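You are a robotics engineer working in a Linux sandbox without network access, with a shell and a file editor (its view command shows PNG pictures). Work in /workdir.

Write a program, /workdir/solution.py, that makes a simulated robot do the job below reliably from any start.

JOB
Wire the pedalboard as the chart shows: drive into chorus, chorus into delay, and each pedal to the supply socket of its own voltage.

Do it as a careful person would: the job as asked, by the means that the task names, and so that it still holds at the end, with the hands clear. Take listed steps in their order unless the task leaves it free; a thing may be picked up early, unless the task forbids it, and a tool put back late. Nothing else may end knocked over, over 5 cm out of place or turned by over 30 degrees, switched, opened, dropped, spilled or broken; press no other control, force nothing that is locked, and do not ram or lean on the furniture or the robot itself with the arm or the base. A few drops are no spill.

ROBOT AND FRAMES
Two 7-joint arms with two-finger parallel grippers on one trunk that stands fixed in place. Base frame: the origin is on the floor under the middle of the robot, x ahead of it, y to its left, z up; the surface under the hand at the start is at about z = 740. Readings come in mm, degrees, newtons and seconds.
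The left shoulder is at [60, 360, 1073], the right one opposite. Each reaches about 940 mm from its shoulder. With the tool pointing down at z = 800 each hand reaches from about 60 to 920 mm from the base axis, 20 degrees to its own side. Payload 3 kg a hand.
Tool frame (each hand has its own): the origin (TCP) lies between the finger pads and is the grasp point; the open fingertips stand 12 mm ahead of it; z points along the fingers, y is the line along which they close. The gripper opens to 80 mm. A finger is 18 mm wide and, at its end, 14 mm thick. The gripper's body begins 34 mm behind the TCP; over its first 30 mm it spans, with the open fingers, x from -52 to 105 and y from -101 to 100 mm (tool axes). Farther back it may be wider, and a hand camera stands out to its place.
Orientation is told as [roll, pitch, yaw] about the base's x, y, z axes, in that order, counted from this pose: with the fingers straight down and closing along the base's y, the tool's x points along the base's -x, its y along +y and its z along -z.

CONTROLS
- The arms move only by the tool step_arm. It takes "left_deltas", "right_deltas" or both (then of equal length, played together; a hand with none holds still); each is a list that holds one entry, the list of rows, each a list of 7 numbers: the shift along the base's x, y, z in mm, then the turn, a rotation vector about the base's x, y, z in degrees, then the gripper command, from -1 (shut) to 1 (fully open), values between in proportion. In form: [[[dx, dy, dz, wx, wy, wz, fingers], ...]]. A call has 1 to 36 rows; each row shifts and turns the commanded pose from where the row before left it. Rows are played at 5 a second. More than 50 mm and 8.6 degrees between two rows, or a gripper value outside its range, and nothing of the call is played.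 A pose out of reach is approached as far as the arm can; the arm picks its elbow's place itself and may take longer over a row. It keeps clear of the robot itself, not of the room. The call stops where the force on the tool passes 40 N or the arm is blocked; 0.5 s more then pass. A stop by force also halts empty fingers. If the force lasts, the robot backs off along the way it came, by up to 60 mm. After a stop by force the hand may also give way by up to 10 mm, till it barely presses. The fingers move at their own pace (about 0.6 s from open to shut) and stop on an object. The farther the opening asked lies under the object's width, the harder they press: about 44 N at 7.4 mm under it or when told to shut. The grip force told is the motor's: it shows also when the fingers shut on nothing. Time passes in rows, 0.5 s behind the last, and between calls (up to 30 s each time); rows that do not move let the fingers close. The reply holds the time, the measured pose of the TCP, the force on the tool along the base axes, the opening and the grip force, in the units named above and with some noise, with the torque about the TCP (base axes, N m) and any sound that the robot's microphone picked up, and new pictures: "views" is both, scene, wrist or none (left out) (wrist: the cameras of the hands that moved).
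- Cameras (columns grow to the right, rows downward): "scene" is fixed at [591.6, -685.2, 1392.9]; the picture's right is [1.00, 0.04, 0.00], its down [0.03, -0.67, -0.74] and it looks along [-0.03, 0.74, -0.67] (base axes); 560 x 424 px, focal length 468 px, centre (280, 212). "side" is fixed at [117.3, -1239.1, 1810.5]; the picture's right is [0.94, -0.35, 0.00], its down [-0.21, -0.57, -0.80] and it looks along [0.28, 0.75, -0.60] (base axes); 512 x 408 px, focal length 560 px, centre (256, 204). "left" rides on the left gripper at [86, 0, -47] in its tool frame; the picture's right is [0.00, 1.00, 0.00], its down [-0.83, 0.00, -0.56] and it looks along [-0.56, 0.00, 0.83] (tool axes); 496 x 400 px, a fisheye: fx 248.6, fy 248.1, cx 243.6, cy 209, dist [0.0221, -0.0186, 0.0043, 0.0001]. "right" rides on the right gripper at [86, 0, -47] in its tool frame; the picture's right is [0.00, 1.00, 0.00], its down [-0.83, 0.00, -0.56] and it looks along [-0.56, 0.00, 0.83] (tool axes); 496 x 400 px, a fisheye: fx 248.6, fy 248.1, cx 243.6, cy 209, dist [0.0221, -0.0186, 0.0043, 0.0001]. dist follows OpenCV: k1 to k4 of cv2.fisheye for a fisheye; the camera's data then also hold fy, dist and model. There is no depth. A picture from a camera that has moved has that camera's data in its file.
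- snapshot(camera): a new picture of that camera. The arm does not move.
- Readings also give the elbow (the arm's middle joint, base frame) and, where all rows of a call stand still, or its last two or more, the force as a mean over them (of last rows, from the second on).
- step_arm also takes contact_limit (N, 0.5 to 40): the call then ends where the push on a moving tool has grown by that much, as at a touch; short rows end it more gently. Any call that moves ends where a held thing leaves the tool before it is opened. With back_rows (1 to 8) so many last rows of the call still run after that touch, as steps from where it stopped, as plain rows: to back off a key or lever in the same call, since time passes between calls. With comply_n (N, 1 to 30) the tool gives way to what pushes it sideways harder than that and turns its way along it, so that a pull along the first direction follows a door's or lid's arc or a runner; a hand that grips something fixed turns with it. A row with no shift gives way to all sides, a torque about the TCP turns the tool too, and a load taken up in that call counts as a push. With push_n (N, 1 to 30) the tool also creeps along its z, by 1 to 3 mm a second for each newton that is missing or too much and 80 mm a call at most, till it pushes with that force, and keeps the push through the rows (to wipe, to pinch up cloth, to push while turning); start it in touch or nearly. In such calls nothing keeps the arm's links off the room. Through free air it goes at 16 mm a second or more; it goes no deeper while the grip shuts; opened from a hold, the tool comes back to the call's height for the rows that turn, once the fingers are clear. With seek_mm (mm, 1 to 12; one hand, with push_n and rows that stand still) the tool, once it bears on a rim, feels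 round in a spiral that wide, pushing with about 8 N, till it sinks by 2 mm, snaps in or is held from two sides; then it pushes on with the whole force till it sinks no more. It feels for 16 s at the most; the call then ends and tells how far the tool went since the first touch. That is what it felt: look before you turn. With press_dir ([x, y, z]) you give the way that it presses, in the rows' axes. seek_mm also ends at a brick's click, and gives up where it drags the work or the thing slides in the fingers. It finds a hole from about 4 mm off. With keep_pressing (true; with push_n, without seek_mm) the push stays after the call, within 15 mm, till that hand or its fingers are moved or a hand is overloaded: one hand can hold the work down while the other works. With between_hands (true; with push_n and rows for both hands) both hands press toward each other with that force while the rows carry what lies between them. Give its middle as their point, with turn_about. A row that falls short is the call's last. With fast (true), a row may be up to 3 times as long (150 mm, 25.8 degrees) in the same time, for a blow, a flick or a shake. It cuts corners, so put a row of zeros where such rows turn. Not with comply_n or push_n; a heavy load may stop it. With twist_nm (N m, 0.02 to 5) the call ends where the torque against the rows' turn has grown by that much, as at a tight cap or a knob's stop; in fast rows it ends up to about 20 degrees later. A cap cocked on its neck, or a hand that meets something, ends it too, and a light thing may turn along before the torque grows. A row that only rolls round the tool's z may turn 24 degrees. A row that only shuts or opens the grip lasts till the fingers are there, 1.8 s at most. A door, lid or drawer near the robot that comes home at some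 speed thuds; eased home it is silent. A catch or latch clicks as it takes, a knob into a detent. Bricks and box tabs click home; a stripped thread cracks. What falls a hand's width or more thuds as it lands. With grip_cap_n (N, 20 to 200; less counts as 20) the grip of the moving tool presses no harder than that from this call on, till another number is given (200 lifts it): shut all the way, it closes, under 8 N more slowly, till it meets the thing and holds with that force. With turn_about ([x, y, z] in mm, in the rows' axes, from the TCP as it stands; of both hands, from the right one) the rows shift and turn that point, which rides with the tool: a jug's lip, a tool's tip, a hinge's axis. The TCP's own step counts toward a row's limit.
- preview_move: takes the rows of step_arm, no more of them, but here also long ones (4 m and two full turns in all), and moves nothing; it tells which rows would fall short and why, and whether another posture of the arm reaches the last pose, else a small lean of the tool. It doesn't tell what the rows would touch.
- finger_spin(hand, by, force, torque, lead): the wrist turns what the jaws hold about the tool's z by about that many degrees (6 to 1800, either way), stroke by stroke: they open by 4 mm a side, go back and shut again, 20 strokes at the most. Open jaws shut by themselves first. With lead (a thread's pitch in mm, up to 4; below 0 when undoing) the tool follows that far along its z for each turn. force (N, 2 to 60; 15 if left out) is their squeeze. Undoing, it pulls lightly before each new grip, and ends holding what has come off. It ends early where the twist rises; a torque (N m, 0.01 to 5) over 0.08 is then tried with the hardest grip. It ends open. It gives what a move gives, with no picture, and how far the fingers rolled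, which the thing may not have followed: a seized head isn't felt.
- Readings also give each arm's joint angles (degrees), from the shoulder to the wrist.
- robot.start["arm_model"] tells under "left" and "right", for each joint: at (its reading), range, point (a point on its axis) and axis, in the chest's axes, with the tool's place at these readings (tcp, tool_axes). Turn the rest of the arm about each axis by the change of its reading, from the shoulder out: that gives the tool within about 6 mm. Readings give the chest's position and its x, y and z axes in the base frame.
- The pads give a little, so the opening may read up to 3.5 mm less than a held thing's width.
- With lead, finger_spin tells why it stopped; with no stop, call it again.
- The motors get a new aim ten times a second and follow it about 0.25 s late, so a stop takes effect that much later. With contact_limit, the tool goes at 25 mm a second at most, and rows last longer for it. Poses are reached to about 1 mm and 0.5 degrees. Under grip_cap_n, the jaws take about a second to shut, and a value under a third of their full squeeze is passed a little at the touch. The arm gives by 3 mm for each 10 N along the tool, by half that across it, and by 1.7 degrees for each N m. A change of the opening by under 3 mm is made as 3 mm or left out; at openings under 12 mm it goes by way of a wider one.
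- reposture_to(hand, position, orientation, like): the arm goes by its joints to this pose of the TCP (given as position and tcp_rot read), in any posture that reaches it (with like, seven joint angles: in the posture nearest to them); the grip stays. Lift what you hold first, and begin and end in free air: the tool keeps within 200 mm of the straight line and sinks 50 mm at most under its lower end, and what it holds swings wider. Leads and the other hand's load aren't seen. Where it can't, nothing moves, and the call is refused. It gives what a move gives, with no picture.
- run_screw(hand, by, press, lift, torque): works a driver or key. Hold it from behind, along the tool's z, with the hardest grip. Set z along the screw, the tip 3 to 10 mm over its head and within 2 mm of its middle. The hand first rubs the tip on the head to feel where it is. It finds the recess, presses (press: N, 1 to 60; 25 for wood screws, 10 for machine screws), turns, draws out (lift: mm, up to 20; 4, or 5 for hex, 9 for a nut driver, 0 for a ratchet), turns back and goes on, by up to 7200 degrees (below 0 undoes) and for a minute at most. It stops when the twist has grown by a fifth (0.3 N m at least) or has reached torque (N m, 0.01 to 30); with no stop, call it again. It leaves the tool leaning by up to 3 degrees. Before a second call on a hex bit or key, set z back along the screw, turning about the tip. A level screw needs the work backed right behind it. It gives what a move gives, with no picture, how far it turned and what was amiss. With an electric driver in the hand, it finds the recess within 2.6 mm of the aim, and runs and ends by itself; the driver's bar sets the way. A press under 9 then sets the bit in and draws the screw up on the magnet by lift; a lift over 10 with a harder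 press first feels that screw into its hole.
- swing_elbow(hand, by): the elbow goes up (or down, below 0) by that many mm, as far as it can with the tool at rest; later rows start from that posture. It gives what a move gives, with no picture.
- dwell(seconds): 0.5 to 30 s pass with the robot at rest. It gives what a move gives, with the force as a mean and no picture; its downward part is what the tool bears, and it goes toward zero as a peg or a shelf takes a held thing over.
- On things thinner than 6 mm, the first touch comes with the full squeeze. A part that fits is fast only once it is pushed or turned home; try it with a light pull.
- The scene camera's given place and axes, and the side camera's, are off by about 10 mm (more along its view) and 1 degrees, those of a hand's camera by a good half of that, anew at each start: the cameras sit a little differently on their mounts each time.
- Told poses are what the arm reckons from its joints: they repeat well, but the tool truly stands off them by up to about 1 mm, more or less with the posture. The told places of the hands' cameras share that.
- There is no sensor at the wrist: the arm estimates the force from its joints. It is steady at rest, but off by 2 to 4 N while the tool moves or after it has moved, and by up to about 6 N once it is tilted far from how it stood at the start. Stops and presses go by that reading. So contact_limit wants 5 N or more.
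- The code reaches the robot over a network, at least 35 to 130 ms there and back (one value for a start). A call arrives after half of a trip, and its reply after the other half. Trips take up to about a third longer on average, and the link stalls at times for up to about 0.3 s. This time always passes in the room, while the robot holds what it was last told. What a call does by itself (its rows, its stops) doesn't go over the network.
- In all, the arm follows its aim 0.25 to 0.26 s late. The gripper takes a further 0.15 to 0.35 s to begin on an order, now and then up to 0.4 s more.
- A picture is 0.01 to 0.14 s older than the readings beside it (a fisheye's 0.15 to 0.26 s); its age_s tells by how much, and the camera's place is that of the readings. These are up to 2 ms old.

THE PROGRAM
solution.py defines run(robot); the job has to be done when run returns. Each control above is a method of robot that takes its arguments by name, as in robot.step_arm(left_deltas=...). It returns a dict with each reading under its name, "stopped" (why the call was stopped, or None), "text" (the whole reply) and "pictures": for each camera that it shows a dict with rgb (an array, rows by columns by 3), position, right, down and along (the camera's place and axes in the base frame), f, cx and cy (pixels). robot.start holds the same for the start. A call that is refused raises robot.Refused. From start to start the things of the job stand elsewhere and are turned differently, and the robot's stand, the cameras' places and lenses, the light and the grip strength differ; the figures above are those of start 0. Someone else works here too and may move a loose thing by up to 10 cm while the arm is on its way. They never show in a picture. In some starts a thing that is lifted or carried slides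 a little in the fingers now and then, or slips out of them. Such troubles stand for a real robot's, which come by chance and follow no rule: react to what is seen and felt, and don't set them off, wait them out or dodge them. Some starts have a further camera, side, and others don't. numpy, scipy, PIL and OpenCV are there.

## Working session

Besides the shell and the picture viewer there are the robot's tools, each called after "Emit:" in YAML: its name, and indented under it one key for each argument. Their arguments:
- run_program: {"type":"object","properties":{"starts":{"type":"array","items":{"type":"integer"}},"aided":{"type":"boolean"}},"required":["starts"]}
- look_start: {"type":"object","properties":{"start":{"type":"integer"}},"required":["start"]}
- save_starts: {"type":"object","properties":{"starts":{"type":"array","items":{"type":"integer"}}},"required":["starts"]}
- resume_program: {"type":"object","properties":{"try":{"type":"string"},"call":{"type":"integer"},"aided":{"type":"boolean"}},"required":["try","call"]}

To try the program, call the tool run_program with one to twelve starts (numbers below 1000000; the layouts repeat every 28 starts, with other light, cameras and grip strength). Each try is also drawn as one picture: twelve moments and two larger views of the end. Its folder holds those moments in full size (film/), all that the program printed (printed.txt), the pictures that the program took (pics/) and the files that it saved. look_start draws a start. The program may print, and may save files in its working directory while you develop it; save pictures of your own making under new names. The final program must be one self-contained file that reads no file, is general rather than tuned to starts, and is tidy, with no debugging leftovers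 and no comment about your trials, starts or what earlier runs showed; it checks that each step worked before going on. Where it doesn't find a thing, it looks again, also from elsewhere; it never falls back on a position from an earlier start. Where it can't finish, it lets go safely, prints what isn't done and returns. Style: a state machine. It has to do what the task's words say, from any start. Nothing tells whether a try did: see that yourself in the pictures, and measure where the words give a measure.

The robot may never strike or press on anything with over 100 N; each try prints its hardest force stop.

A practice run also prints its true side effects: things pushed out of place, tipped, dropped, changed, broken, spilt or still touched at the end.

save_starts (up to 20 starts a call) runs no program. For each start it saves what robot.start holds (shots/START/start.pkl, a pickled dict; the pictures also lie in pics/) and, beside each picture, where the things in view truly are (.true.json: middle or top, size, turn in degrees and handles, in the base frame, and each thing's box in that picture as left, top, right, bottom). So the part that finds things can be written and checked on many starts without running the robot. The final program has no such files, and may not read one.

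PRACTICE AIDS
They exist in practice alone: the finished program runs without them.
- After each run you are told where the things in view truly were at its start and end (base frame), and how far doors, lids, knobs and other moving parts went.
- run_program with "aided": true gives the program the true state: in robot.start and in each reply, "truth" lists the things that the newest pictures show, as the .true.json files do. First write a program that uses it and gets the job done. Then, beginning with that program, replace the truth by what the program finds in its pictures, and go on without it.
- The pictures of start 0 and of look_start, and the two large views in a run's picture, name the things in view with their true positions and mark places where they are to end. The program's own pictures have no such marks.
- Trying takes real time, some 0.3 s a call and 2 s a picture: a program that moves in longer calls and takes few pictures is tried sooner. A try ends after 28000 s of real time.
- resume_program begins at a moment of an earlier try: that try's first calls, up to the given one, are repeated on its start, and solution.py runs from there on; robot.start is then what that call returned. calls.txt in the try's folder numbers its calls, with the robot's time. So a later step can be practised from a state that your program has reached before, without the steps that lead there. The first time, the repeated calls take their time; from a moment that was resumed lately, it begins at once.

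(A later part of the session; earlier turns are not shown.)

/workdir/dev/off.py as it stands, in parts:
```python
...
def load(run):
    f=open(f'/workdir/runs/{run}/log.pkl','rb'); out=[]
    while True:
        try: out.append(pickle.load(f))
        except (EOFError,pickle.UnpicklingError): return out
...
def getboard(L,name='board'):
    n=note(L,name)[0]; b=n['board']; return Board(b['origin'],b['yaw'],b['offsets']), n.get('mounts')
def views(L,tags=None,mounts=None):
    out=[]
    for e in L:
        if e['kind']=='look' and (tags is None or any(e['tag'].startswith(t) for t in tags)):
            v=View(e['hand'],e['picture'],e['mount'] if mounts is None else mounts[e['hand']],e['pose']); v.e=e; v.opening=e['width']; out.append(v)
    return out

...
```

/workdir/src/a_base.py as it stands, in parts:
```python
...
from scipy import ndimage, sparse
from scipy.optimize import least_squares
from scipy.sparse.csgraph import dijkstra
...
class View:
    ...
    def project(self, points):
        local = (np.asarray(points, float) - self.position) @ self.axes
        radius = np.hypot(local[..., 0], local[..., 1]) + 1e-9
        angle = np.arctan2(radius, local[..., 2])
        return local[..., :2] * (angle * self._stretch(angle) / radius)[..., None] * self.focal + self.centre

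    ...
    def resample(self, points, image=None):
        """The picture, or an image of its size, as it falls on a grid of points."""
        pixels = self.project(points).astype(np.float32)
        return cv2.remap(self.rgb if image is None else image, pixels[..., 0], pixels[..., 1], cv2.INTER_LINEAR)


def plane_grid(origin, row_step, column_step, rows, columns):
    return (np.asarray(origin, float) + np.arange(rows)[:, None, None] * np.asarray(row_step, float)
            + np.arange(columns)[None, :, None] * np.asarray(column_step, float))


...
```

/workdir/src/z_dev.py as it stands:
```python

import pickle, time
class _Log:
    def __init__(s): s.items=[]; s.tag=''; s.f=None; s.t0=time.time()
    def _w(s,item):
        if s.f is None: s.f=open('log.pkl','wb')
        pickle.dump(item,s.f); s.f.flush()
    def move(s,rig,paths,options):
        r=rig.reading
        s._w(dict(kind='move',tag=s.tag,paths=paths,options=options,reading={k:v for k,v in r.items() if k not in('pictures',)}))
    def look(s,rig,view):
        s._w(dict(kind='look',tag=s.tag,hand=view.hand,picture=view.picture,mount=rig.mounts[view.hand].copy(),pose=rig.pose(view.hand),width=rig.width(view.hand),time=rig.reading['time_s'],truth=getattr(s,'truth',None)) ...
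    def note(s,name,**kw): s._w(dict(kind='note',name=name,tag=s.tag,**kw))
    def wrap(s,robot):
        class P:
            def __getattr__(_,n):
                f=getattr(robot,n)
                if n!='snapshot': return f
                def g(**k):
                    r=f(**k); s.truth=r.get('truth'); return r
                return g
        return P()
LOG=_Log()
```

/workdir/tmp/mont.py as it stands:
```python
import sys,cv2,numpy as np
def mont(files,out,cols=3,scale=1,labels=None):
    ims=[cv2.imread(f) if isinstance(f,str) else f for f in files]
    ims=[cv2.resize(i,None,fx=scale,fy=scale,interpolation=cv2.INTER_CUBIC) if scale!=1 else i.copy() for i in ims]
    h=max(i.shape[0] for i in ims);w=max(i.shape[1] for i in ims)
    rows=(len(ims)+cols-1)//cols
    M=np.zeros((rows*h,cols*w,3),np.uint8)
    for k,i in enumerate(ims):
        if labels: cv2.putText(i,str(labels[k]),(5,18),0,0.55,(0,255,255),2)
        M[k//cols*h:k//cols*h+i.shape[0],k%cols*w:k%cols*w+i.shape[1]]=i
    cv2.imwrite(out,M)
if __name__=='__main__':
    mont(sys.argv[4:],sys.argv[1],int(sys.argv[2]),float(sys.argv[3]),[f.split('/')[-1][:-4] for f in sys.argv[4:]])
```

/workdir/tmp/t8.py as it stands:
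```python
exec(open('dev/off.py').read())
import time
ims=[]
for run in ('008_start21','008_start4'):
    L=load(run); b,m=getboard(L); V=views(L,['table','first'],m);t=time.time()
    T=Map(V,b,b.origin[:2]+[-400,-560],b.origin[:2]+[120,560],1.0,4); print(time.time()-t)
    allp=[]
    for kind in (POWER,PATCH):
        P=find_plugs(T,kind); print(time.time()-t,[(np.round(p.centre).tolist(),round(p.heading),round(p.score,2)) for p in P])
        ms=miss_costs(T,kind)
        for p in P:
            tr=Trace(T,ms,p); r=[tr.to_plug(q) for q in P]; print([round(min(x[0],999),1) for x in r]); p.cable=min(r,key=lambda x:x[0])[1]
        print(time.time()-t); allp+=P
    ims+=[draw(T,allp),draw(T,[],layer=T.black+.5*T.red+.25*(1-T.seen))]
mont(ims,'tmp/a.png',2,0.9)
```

Emit:
resume_program:
  try: "009_start0"
  call: 24
  aided: true

```text
start 0: the program ran to its end; ended at 127 s after 35 calls; force stops 1, the hardest at 40 N; side effects: none; picture: runs/015_start0/film.png
truly, at the start (base frame, mm): patch lead middle [677.0, 201.0, 743.0]; patch plug middle [685.0, 327.0, 747.0], turned 177.0 degrees; patch plug middle [671.0, 75.0, 747.0], turned -3.0 degrees; patch lead middle [616.0, -186.0, 743.0]; patch plug middle [638.0, -62.0, 747.0], turned 170.0 degrees; patch plug middle [595.0, -310.0, 747.0], turned -10.0 degrees; power lead middle [492.0, -85.0, 742.0]; power plug middle [452.0, 157.0, 745.0], turned -171.0 degrees; power plug middle [532.0, -328.0, 745.0], turned -171.0 degrees; power lead middle [594.0, 129.0, 742.0]; power plug middle [621.0, 373.0, 745.0], turned 174.0 degrees; power plug middle [568.0, -116.0, 745.0], turned 174.0 degrees; power lead middle [650.0, 29.0, 742.0]; power plug middle [651.0, 275.0, 745.0],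 turned 180.0 degrees; power plug middle [649.0, -217.0, 745.0], turned 180.0 degrees; thumb wheel middle [516.0, -456.0, 758.0], turned -90.0 degrees
truly, at the end (base frame, mm): patch lead middle [677.0, 201.0, 743.0]; patch plug middle [685.0, 327.0, 747.0], turned 177.0 degrees; patch plug middle [671.0, 75.0, 747.0], turned -3.0 degrees; patch lead middle [592.0, 21.0, 755.0]; patch plug middle [642.0, -52.0, 753.0], turned 34.0 degrees; patch plug middle [677.0, 51.0, 776.0], turned 89.0 degrees; power lead middle [503.0, -14.0, 748.0]; power plug middle [392.0, 203.0, 746.0], turned 25.0 degrees; power plug middle [667.0, -170.0, 776.0], turned 86.0 degrees; power lead middle [593.0, 129.0, 742.0]; power plug middle [621.0, 373.0, 746.0], turned 173.0 degrees; power plug middle [568.0, -116.0, 746.0], turned 177.0 degrees; power lead middle [652.0, 29.0, 742.0]; power plug middle [651.0, 275.0, 746.0], turned 179.0 degrees; power plug middle [649.0, -217.0, 746.0], turned 1.0 degrees; thumb wheel middle [516.0, -456.0, 758.0], turned -90.0 degrees
0, 808.0], 0, 7), ([677.0, 51.0, 776.0], 0, 0)]
aim 60.7 [632.7  -4.3 783.2   0.    0.4   0.4] F [ 0.9  1.8 -1.1] w 12.6 None None
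seek 78.2 [638.1   0.8 783.2   0.1   0.7   0.2] F [-7.5  1.5 -0.3] w 12.6  None
push 83.2 [668.6  -7.1 783.4   0.    0.3  -0.2] F [-28.1   5.5   5.9] w 13.0 None None
off 89.1 [670.7  -5.6 812.3  -0.3  -0.2  -0. ] F [ 0.4  2.5 -0.2] w 20.9 None None
   [([685.0, 327.0, 747.0], 86, 0), ([671.0, 75.0, 747.0], -94, 0), ([642.0, -52.0, 753.0], -34, 17), ([677.0, 51.0, 776.0], 0, 0)]
above 94.7 [ 531.2 -325.6  767.9    0.     0.   -81.1] F [ 2.5 -0.4 -0.2] w 24.8 None None
touch 97.6 [ 531.  -324.9  752.4    0.     0.   -81.1] F [ 2.3 -0.4  1.4] w 24.8 None None
shut 100.8 [ 531.2 -324.8  756.     0.     0.   -81.1] F [1.9 0.6 0.9] w 9.4 None None
[[ 427.7   97.6 1250.     0.     0.   -75. ]
 [ 444.3   35.8 1157.6    0.     0.   -75. ]
 [ 461.5  -25.7 1070.6    0.     0.   -73.8]
 [ 489.   -83.4  989.9    0.     0.   -55.3]
 [ 533.3 -129.5  917.     0.     0.   -36.9]
 [ 589.9 -159.2  854.6    0.     0.   -18.4]
 [ 653.  -169.4  812.     0.     0.    -0. ]]
up 107.0 [ 428.3   98.  1250.2    0.3    0.1  -74.9] F [ 2.   1.  -0.2] w 9.4 None None
   [([399.0, 182.0, 789.0], 135, -86), ([429.0, 95.0, 1239.0], -76, 0), ([621.0, 373.0, 746.0], 82, 0), ([568.0, -116.0, 746.0], -93, 0), ([651.0, 275.0, 746.0], 90, 0), ([649.0, -217.0, 746.0], -90, 0)]
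   [([400.0, 180.0, 789.0], 180, -87), ([429.0, 95.0, 1239.0], -76, 0), ([621.0, 373.0, 746.0], 82, 0), ([568.0, -116.0, 746.0], -93, 0), ([651.0, 275.0, 746.0], 90, 0), ([649.0, -217.0, 746.0], -90, 0)]
   [([361.0, 295.0, 746.0], 104, 0), ([491.0, -86.0, 979.0], -55, 0), ([621.0, 373.0, 746.0], 82, 0), ([568.0, -116.0, 746.0], -93, 0), ([651.0, 275.0, 746.0], 90, 0), ([649.0, -217.0, 746.0], -90, 0)]
   [([391.0, 205.0, 746.0], 113, 0), ([655.0, -169.0, 801.0], 0, 3), ([621.0, 373.0, 746.0], 82, 0), ([568.0, -116.0, 746.0], -93, 0), ([651.0, 275.0, 746.0], 90, 0), ([649.0, -217.0, 746.0], -90, 0)]
aim 115.7 [ 652.5 -169.6  787.1    0.    -0.1   -0.2] F [-0.2  0.5  0.7] w 9.4 None None
seek 119.8 [ 664.4 -169.1  786.8   -0.1    1.6   -0.1] F [-8.3 -1.5  1. ] w 9.4  it sank and bears again, or is held fro snap
off 123.5 [ 664.8 -169.   856.9   -0.1    1.6   -0.1] F [1.8 1.4 0.4] w 18.4 None None
   [([392.0, 203.0, 746.0], 115, 0), ([667.0, -170.0, 776.0], 0, 0), ([621.0, 373.0, 746.0], 82, 0), ([568.0, -116.0, 746.0], -93, 0), ([651.0, 275.0, 746.0], 90, 0), ([649.0, -217.0, 746.0], -90, 0)]
```

```bash
cd /workdir && ls runs/015_start0/pics/*.png; python3 tmp/mont.py tmp/a.png 4 0.9 $(ls runs/015_start0/pics/*.png | tail -9| grep -v side)
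```

```text
runs/015_start0/pics/034_scene.png
runs/015_start0/pics/043_scene.png
runs/015_start0/pics/045_left.png
runs/015_start0/pics/056_scene.png
runs/015_start0/pics/064_scene.png
runs/015_start0/pics/065_side.png
runs/015_start0/pics/067_scene.png
runs/015_start0/pics/069_scene.png
runs/015_start0/pics/071_right.png
runs/015_start0/pics/077_scene.png
```

View /workdir/tmp/a.png

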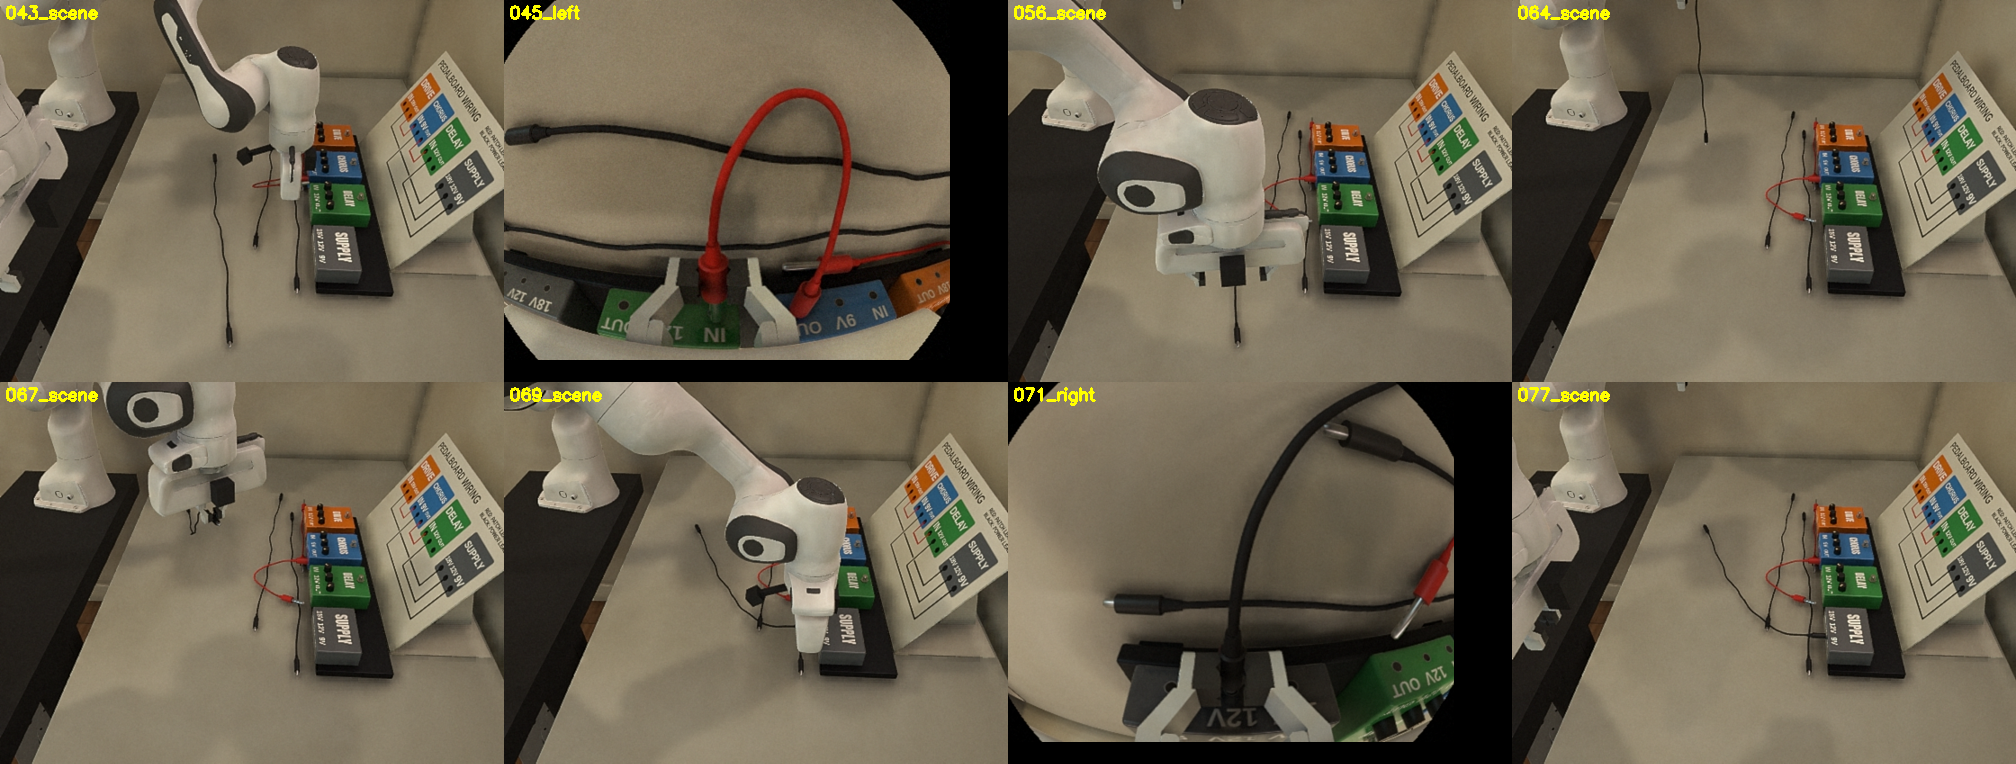

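```bash
cd /workdir && python3 -c "
import cv2,sys; sys.path.insert(0,'tmp'); from mont import mont
fs=['runs/010_start0/pics/024_right.png','runs/010_start0/pics/032_right.png','runs/015_start0/pics/045_left.png','runs/015_start0/pics/071_right.png']
ims=[]
for f,c in zip(fs,(248,248,234,248)):
    i=cv2.imread(f)[250:400,c-45:c+45]; ims.append(cv2.convertScaleAbs(i,alpha=1.6))
mont(ims,'tmp/a.png',4,4.5)"
```

```text
(no output)
```

View /workdir/tmp/a.png

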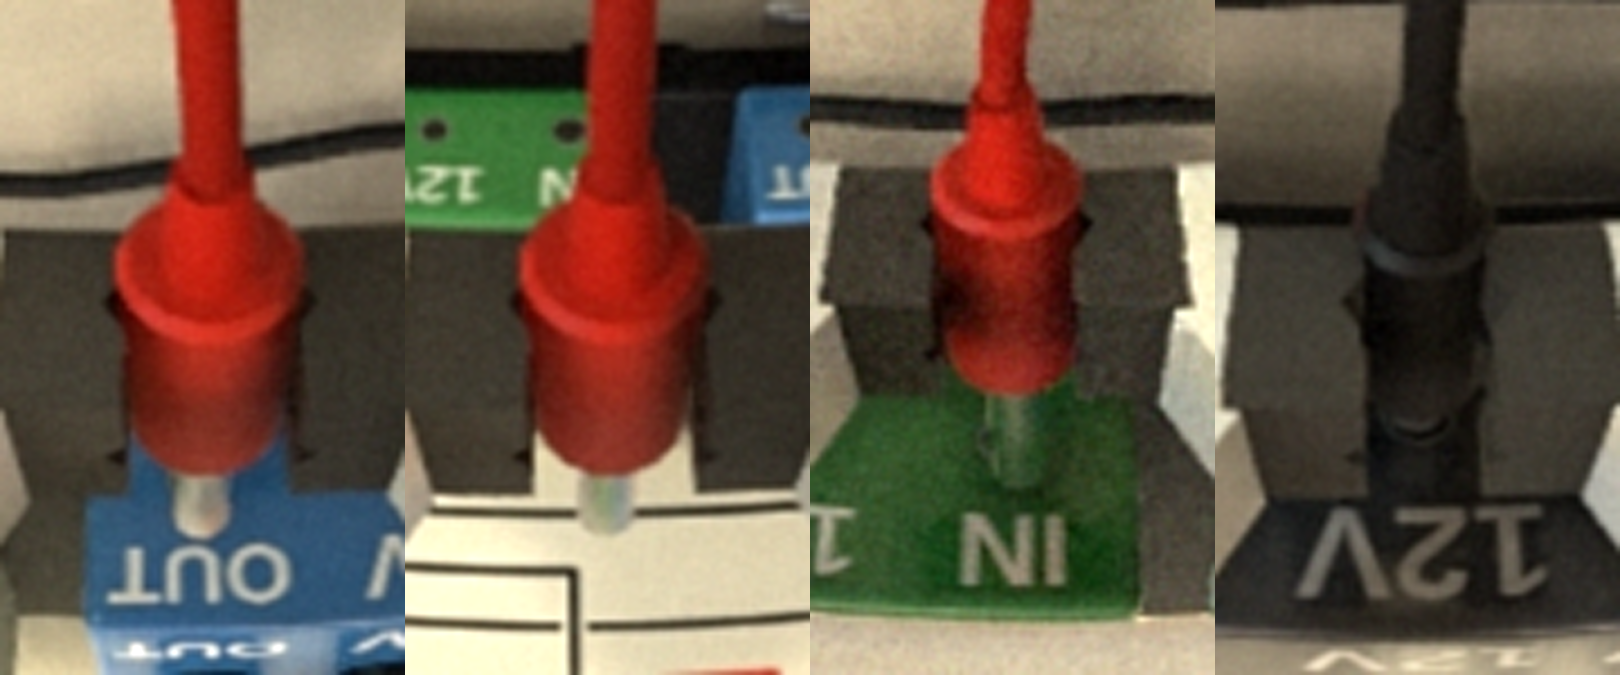

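```bash
cd /workdir && cat > src/c2_held.py <<'E'

def held_patch_plug(view):
    """How a patch plug sits in the fingers, from the two red rims of its body; None if they aren't seen.

    Returns the body's middle in the tool's axes and the angle by which the pin points up.
    """
    red, green, blue = (view.rgb[..., k].astype(np.float32) for k in range(3))
    redness = np.sqrt(np.clip(red - 2 * green + blue, 15, None))
    rear, front = np.radians(np.linspace(-50, 10, 7)), np.radians(np.linspace(45, 90, 6))
    around = np.concatenate([rear, np.pi - rear, front, np.pi - front])
    lengthwise = np.repeat([RIM_GAP / 2, -RIM_GAP / 2], [2 * len(rear), 2 * len(front)])

    def contrast(image, trials, width):
        tilt = np.radians(trials[:, 3:])
        total = 0.0
        for radius, sign in ((RIM_RADIUS - width, 1), (RIM_RADIUS + width, -1)):
            down = -radius * np.sin(around)
            local = np.stack(np.broadcast_arrays(lengthwise * np.cos(tilt) - down * np.sin(tilt), radius * np.cos(around),
                                                 lengthwise * np.sin(tilt) + down * np.cos(tilt)), axis=-1)
            pixels = view.project(view.tcp + (local + trials[:, None, :3]) @ view.tool.T)
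            total += sign * ndimage.map_coordinates(image, [pixels[..., 1], pixels[..., 0]], order=1)
        return total.mean(axis=1)

    trials = np.array(list(itertools.product(np.arange(-10, 8.1), (-1, 0, 1), np.arange(1, 12.1), range(-24, 25, 3))))
    best = trials[contrast(cv2.GaussianBlur(redness, (0, 0), 2.0), trials, 1.2).argmax()]
    smooth = cv2.GaussianBlur(redness, (0, 0), 0.9)
    fit = minimize(lambda x: -contrast(smooth, x[None], 0.5)[0], best, method="Nelder-Mead",
                   options={"initial_simplex": best + np.vstack([np.zeros(4), np.diag([1, 0.5, 1, 2])])})
    LOG.fit = fit.fun  #DEV
    return (fit.x[:3], fit.x[3]) if -fit.fun > 1.5 else None
E
sed -i 's/from scipy.optimize import least_squares/from scipy.optimize import least_squares, minimize/' src/a_base.py
cat > tmp/t10.py <<'E'
exec(open('dev/off.py').read())
exec(open('src/z_dev.py').read())
RIM_GAP=26.4; RIM_RADIUS=7.0
np.set_printoptions(suppress=True,precision=2)
for run,k in (('010_start0',0),('010_start0',2),('015_start0',0)):
    v=views(load(run))[k]; t=time.time(); r=held_patch_plug(v); print(run,v.hand,r,LOG.fit,time.time()-t)
    print([(x['centre'],x['tilt']) for x in v.e['truth'] if x['name']=='patch plug' and x['centre'][2]>760], v.tcp)
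E
python3 tmp/t10.py; python3 tmp/t8.py >/dev/null
```

```text
Traceback (most recent call last):
  File "/workdir/tmp/t10.py", line 6, in <module>
    v=views(load(run))[k]; t=time.time(); r=held_patch_plug(v); print(run,v.hand,r,LOG.fit,time.time()-t)
                                            ^^^^^^^^^^^^^^^
NameError: name 'held_patch_plug' is not defined
```

View /workdir/tmp/a.png

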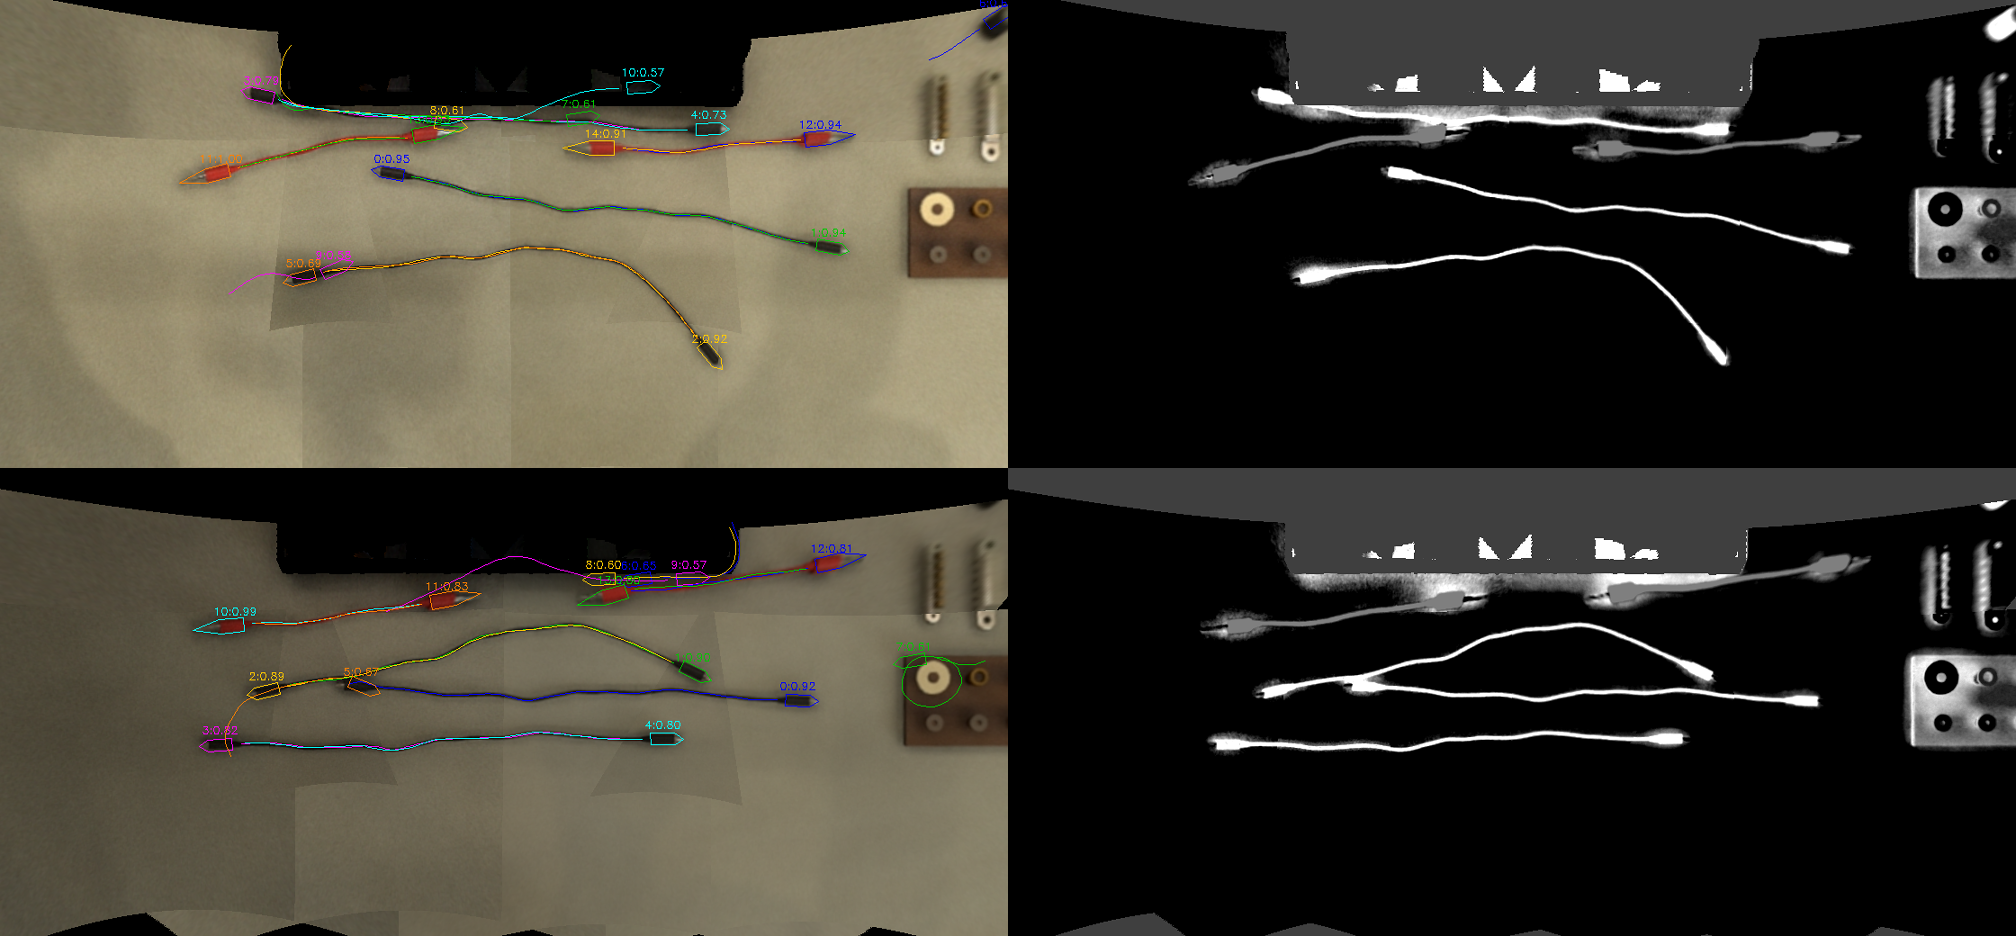

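```bash
cd /workdir && git init -q 2>/dev/null; mv src/c2_held.py src/d_held.py; mv src/d_rig.py src/e_rig.py; mv src/e_survey.py src/f_survey.py; python3 tmp/t10.py
cat > tmp/t11.py <<'E'
exec(open('dev/off.py').read())
ims=[]
np.set_printoptions(linewidth=220)
for run,ys in (('008_start21',(30,-100,-255)),('008_start4',(-120,100,20))):
    L=load(run); b,m=getboard(L); V=views(L,['table'],m)
    for y in ys:
        v=min(V,key=lambda v:abs(v.position[1]-y))
        g=plane_grid([b.origin[0]+20,y,744],[-1.5,0,0],[0,1,0],56,1)
        print(v.resample(g)[:,0].max(axis=1))
    v=V[0]; g=plane_grid([b.origin[0]+40,v.position[1]+150,744],[-.4,0,0],[0,-.4,0],400,900)
    for v in V[1:3]:
        g=plane_grid([b.origin[0]+40,v.position[1]+180,744],[-.4,0,0],[0,-.4,0],400,900)
        ims.append(v.resample(g)[...,::-1])
mont(ims,'tmp/a.png',2,1)
E
python3 tmp/t11.py
```

```text
010_start0 right (array([ 0.27,  2.41, -1.22]), np.float64(-3.121700318646221)) -2.271048069000244 0.39348769187927246
[([613.0, 51.0, 794.0], 90)] [600.8  51.1 800.4]
010_start0 right (array([-0.44,  2.41, -0.46]), np.float64(-3.9254723832864773)) -2.2397077083587646 0.21545886993408203
[([572.0, 0.0, 894.0], 91)] [559.9   0.6 899.8]
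015_start0 left (array([-11.37,  -4.55,  14.02]), np.float64(0.8891703447160714)) -2.216722011566162 0.24454069137573242
[([645.0, -4.0, 778.0], 96), ([677.0, 51.0, 776.0], 90)] [632.7  -4.3 783.2]
[ 73  84  87  83  65  22  10   8   9  21  43  57  61  58  57  61  67  67  64  62  62  59  54  29  22  41  69  86  79  72 124 142 211 142  94 107 111 113 117 126 134 140 144 149 148 147 148 149 152 150 152 153 155 156
 156 156]
[ 89  86  82  76  68  49  24  13  14  26  41  51  56  58  59  60  63  65  66  66  67  64  55  43  50  77 104 115 119 123 126 127 128 130 128 127 130 132 134 129 127 124 113  93  94 104 101 106 118 128 133 135 140 145
 149 151]
[ 57  59  59  54  47  31  16  10  15  29  46  59  67  69  69  71  73  74  75  75  75  75  77  79  80  72  53  39  43  44  44  45  45  54  75  91  98 100 102 106 113 118 123 129 134 142 146 147 145 146 148 148 150 154
 157 155]
[ 58  59  57  56  49  33  16  10  11  19  35  48  53  51  52  54  55  55  56  58  65  78  98 119 134 141 146 149 142 128 115 104  96  94  95  99 101 106 109 112 116 118 119 120 120 122 122 121 122 123 124 122 122 120
 119 117]
[ 87  87  85  80  65  32  13   8   8  12  29  39  38  39  42  49  50  53  54  55  53  54  56  56  56  58  57  57  59  58  62  71  82  98 106 102  93  81  73  77  78  79  84  91  96 100  99 102 105 106 106 107 108 109
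 108 109]
[ 11   8  10  15  13  12  12  10  10  18  36  47  53  55  54  57  59  64  66  68  72  73  74  80  81  82  85  87  89  91  90  91  95  95  96  99 102 104 103 103 105 105 103 101 101 103 102 101 101  99  99  98  93  91
  86  63]
```

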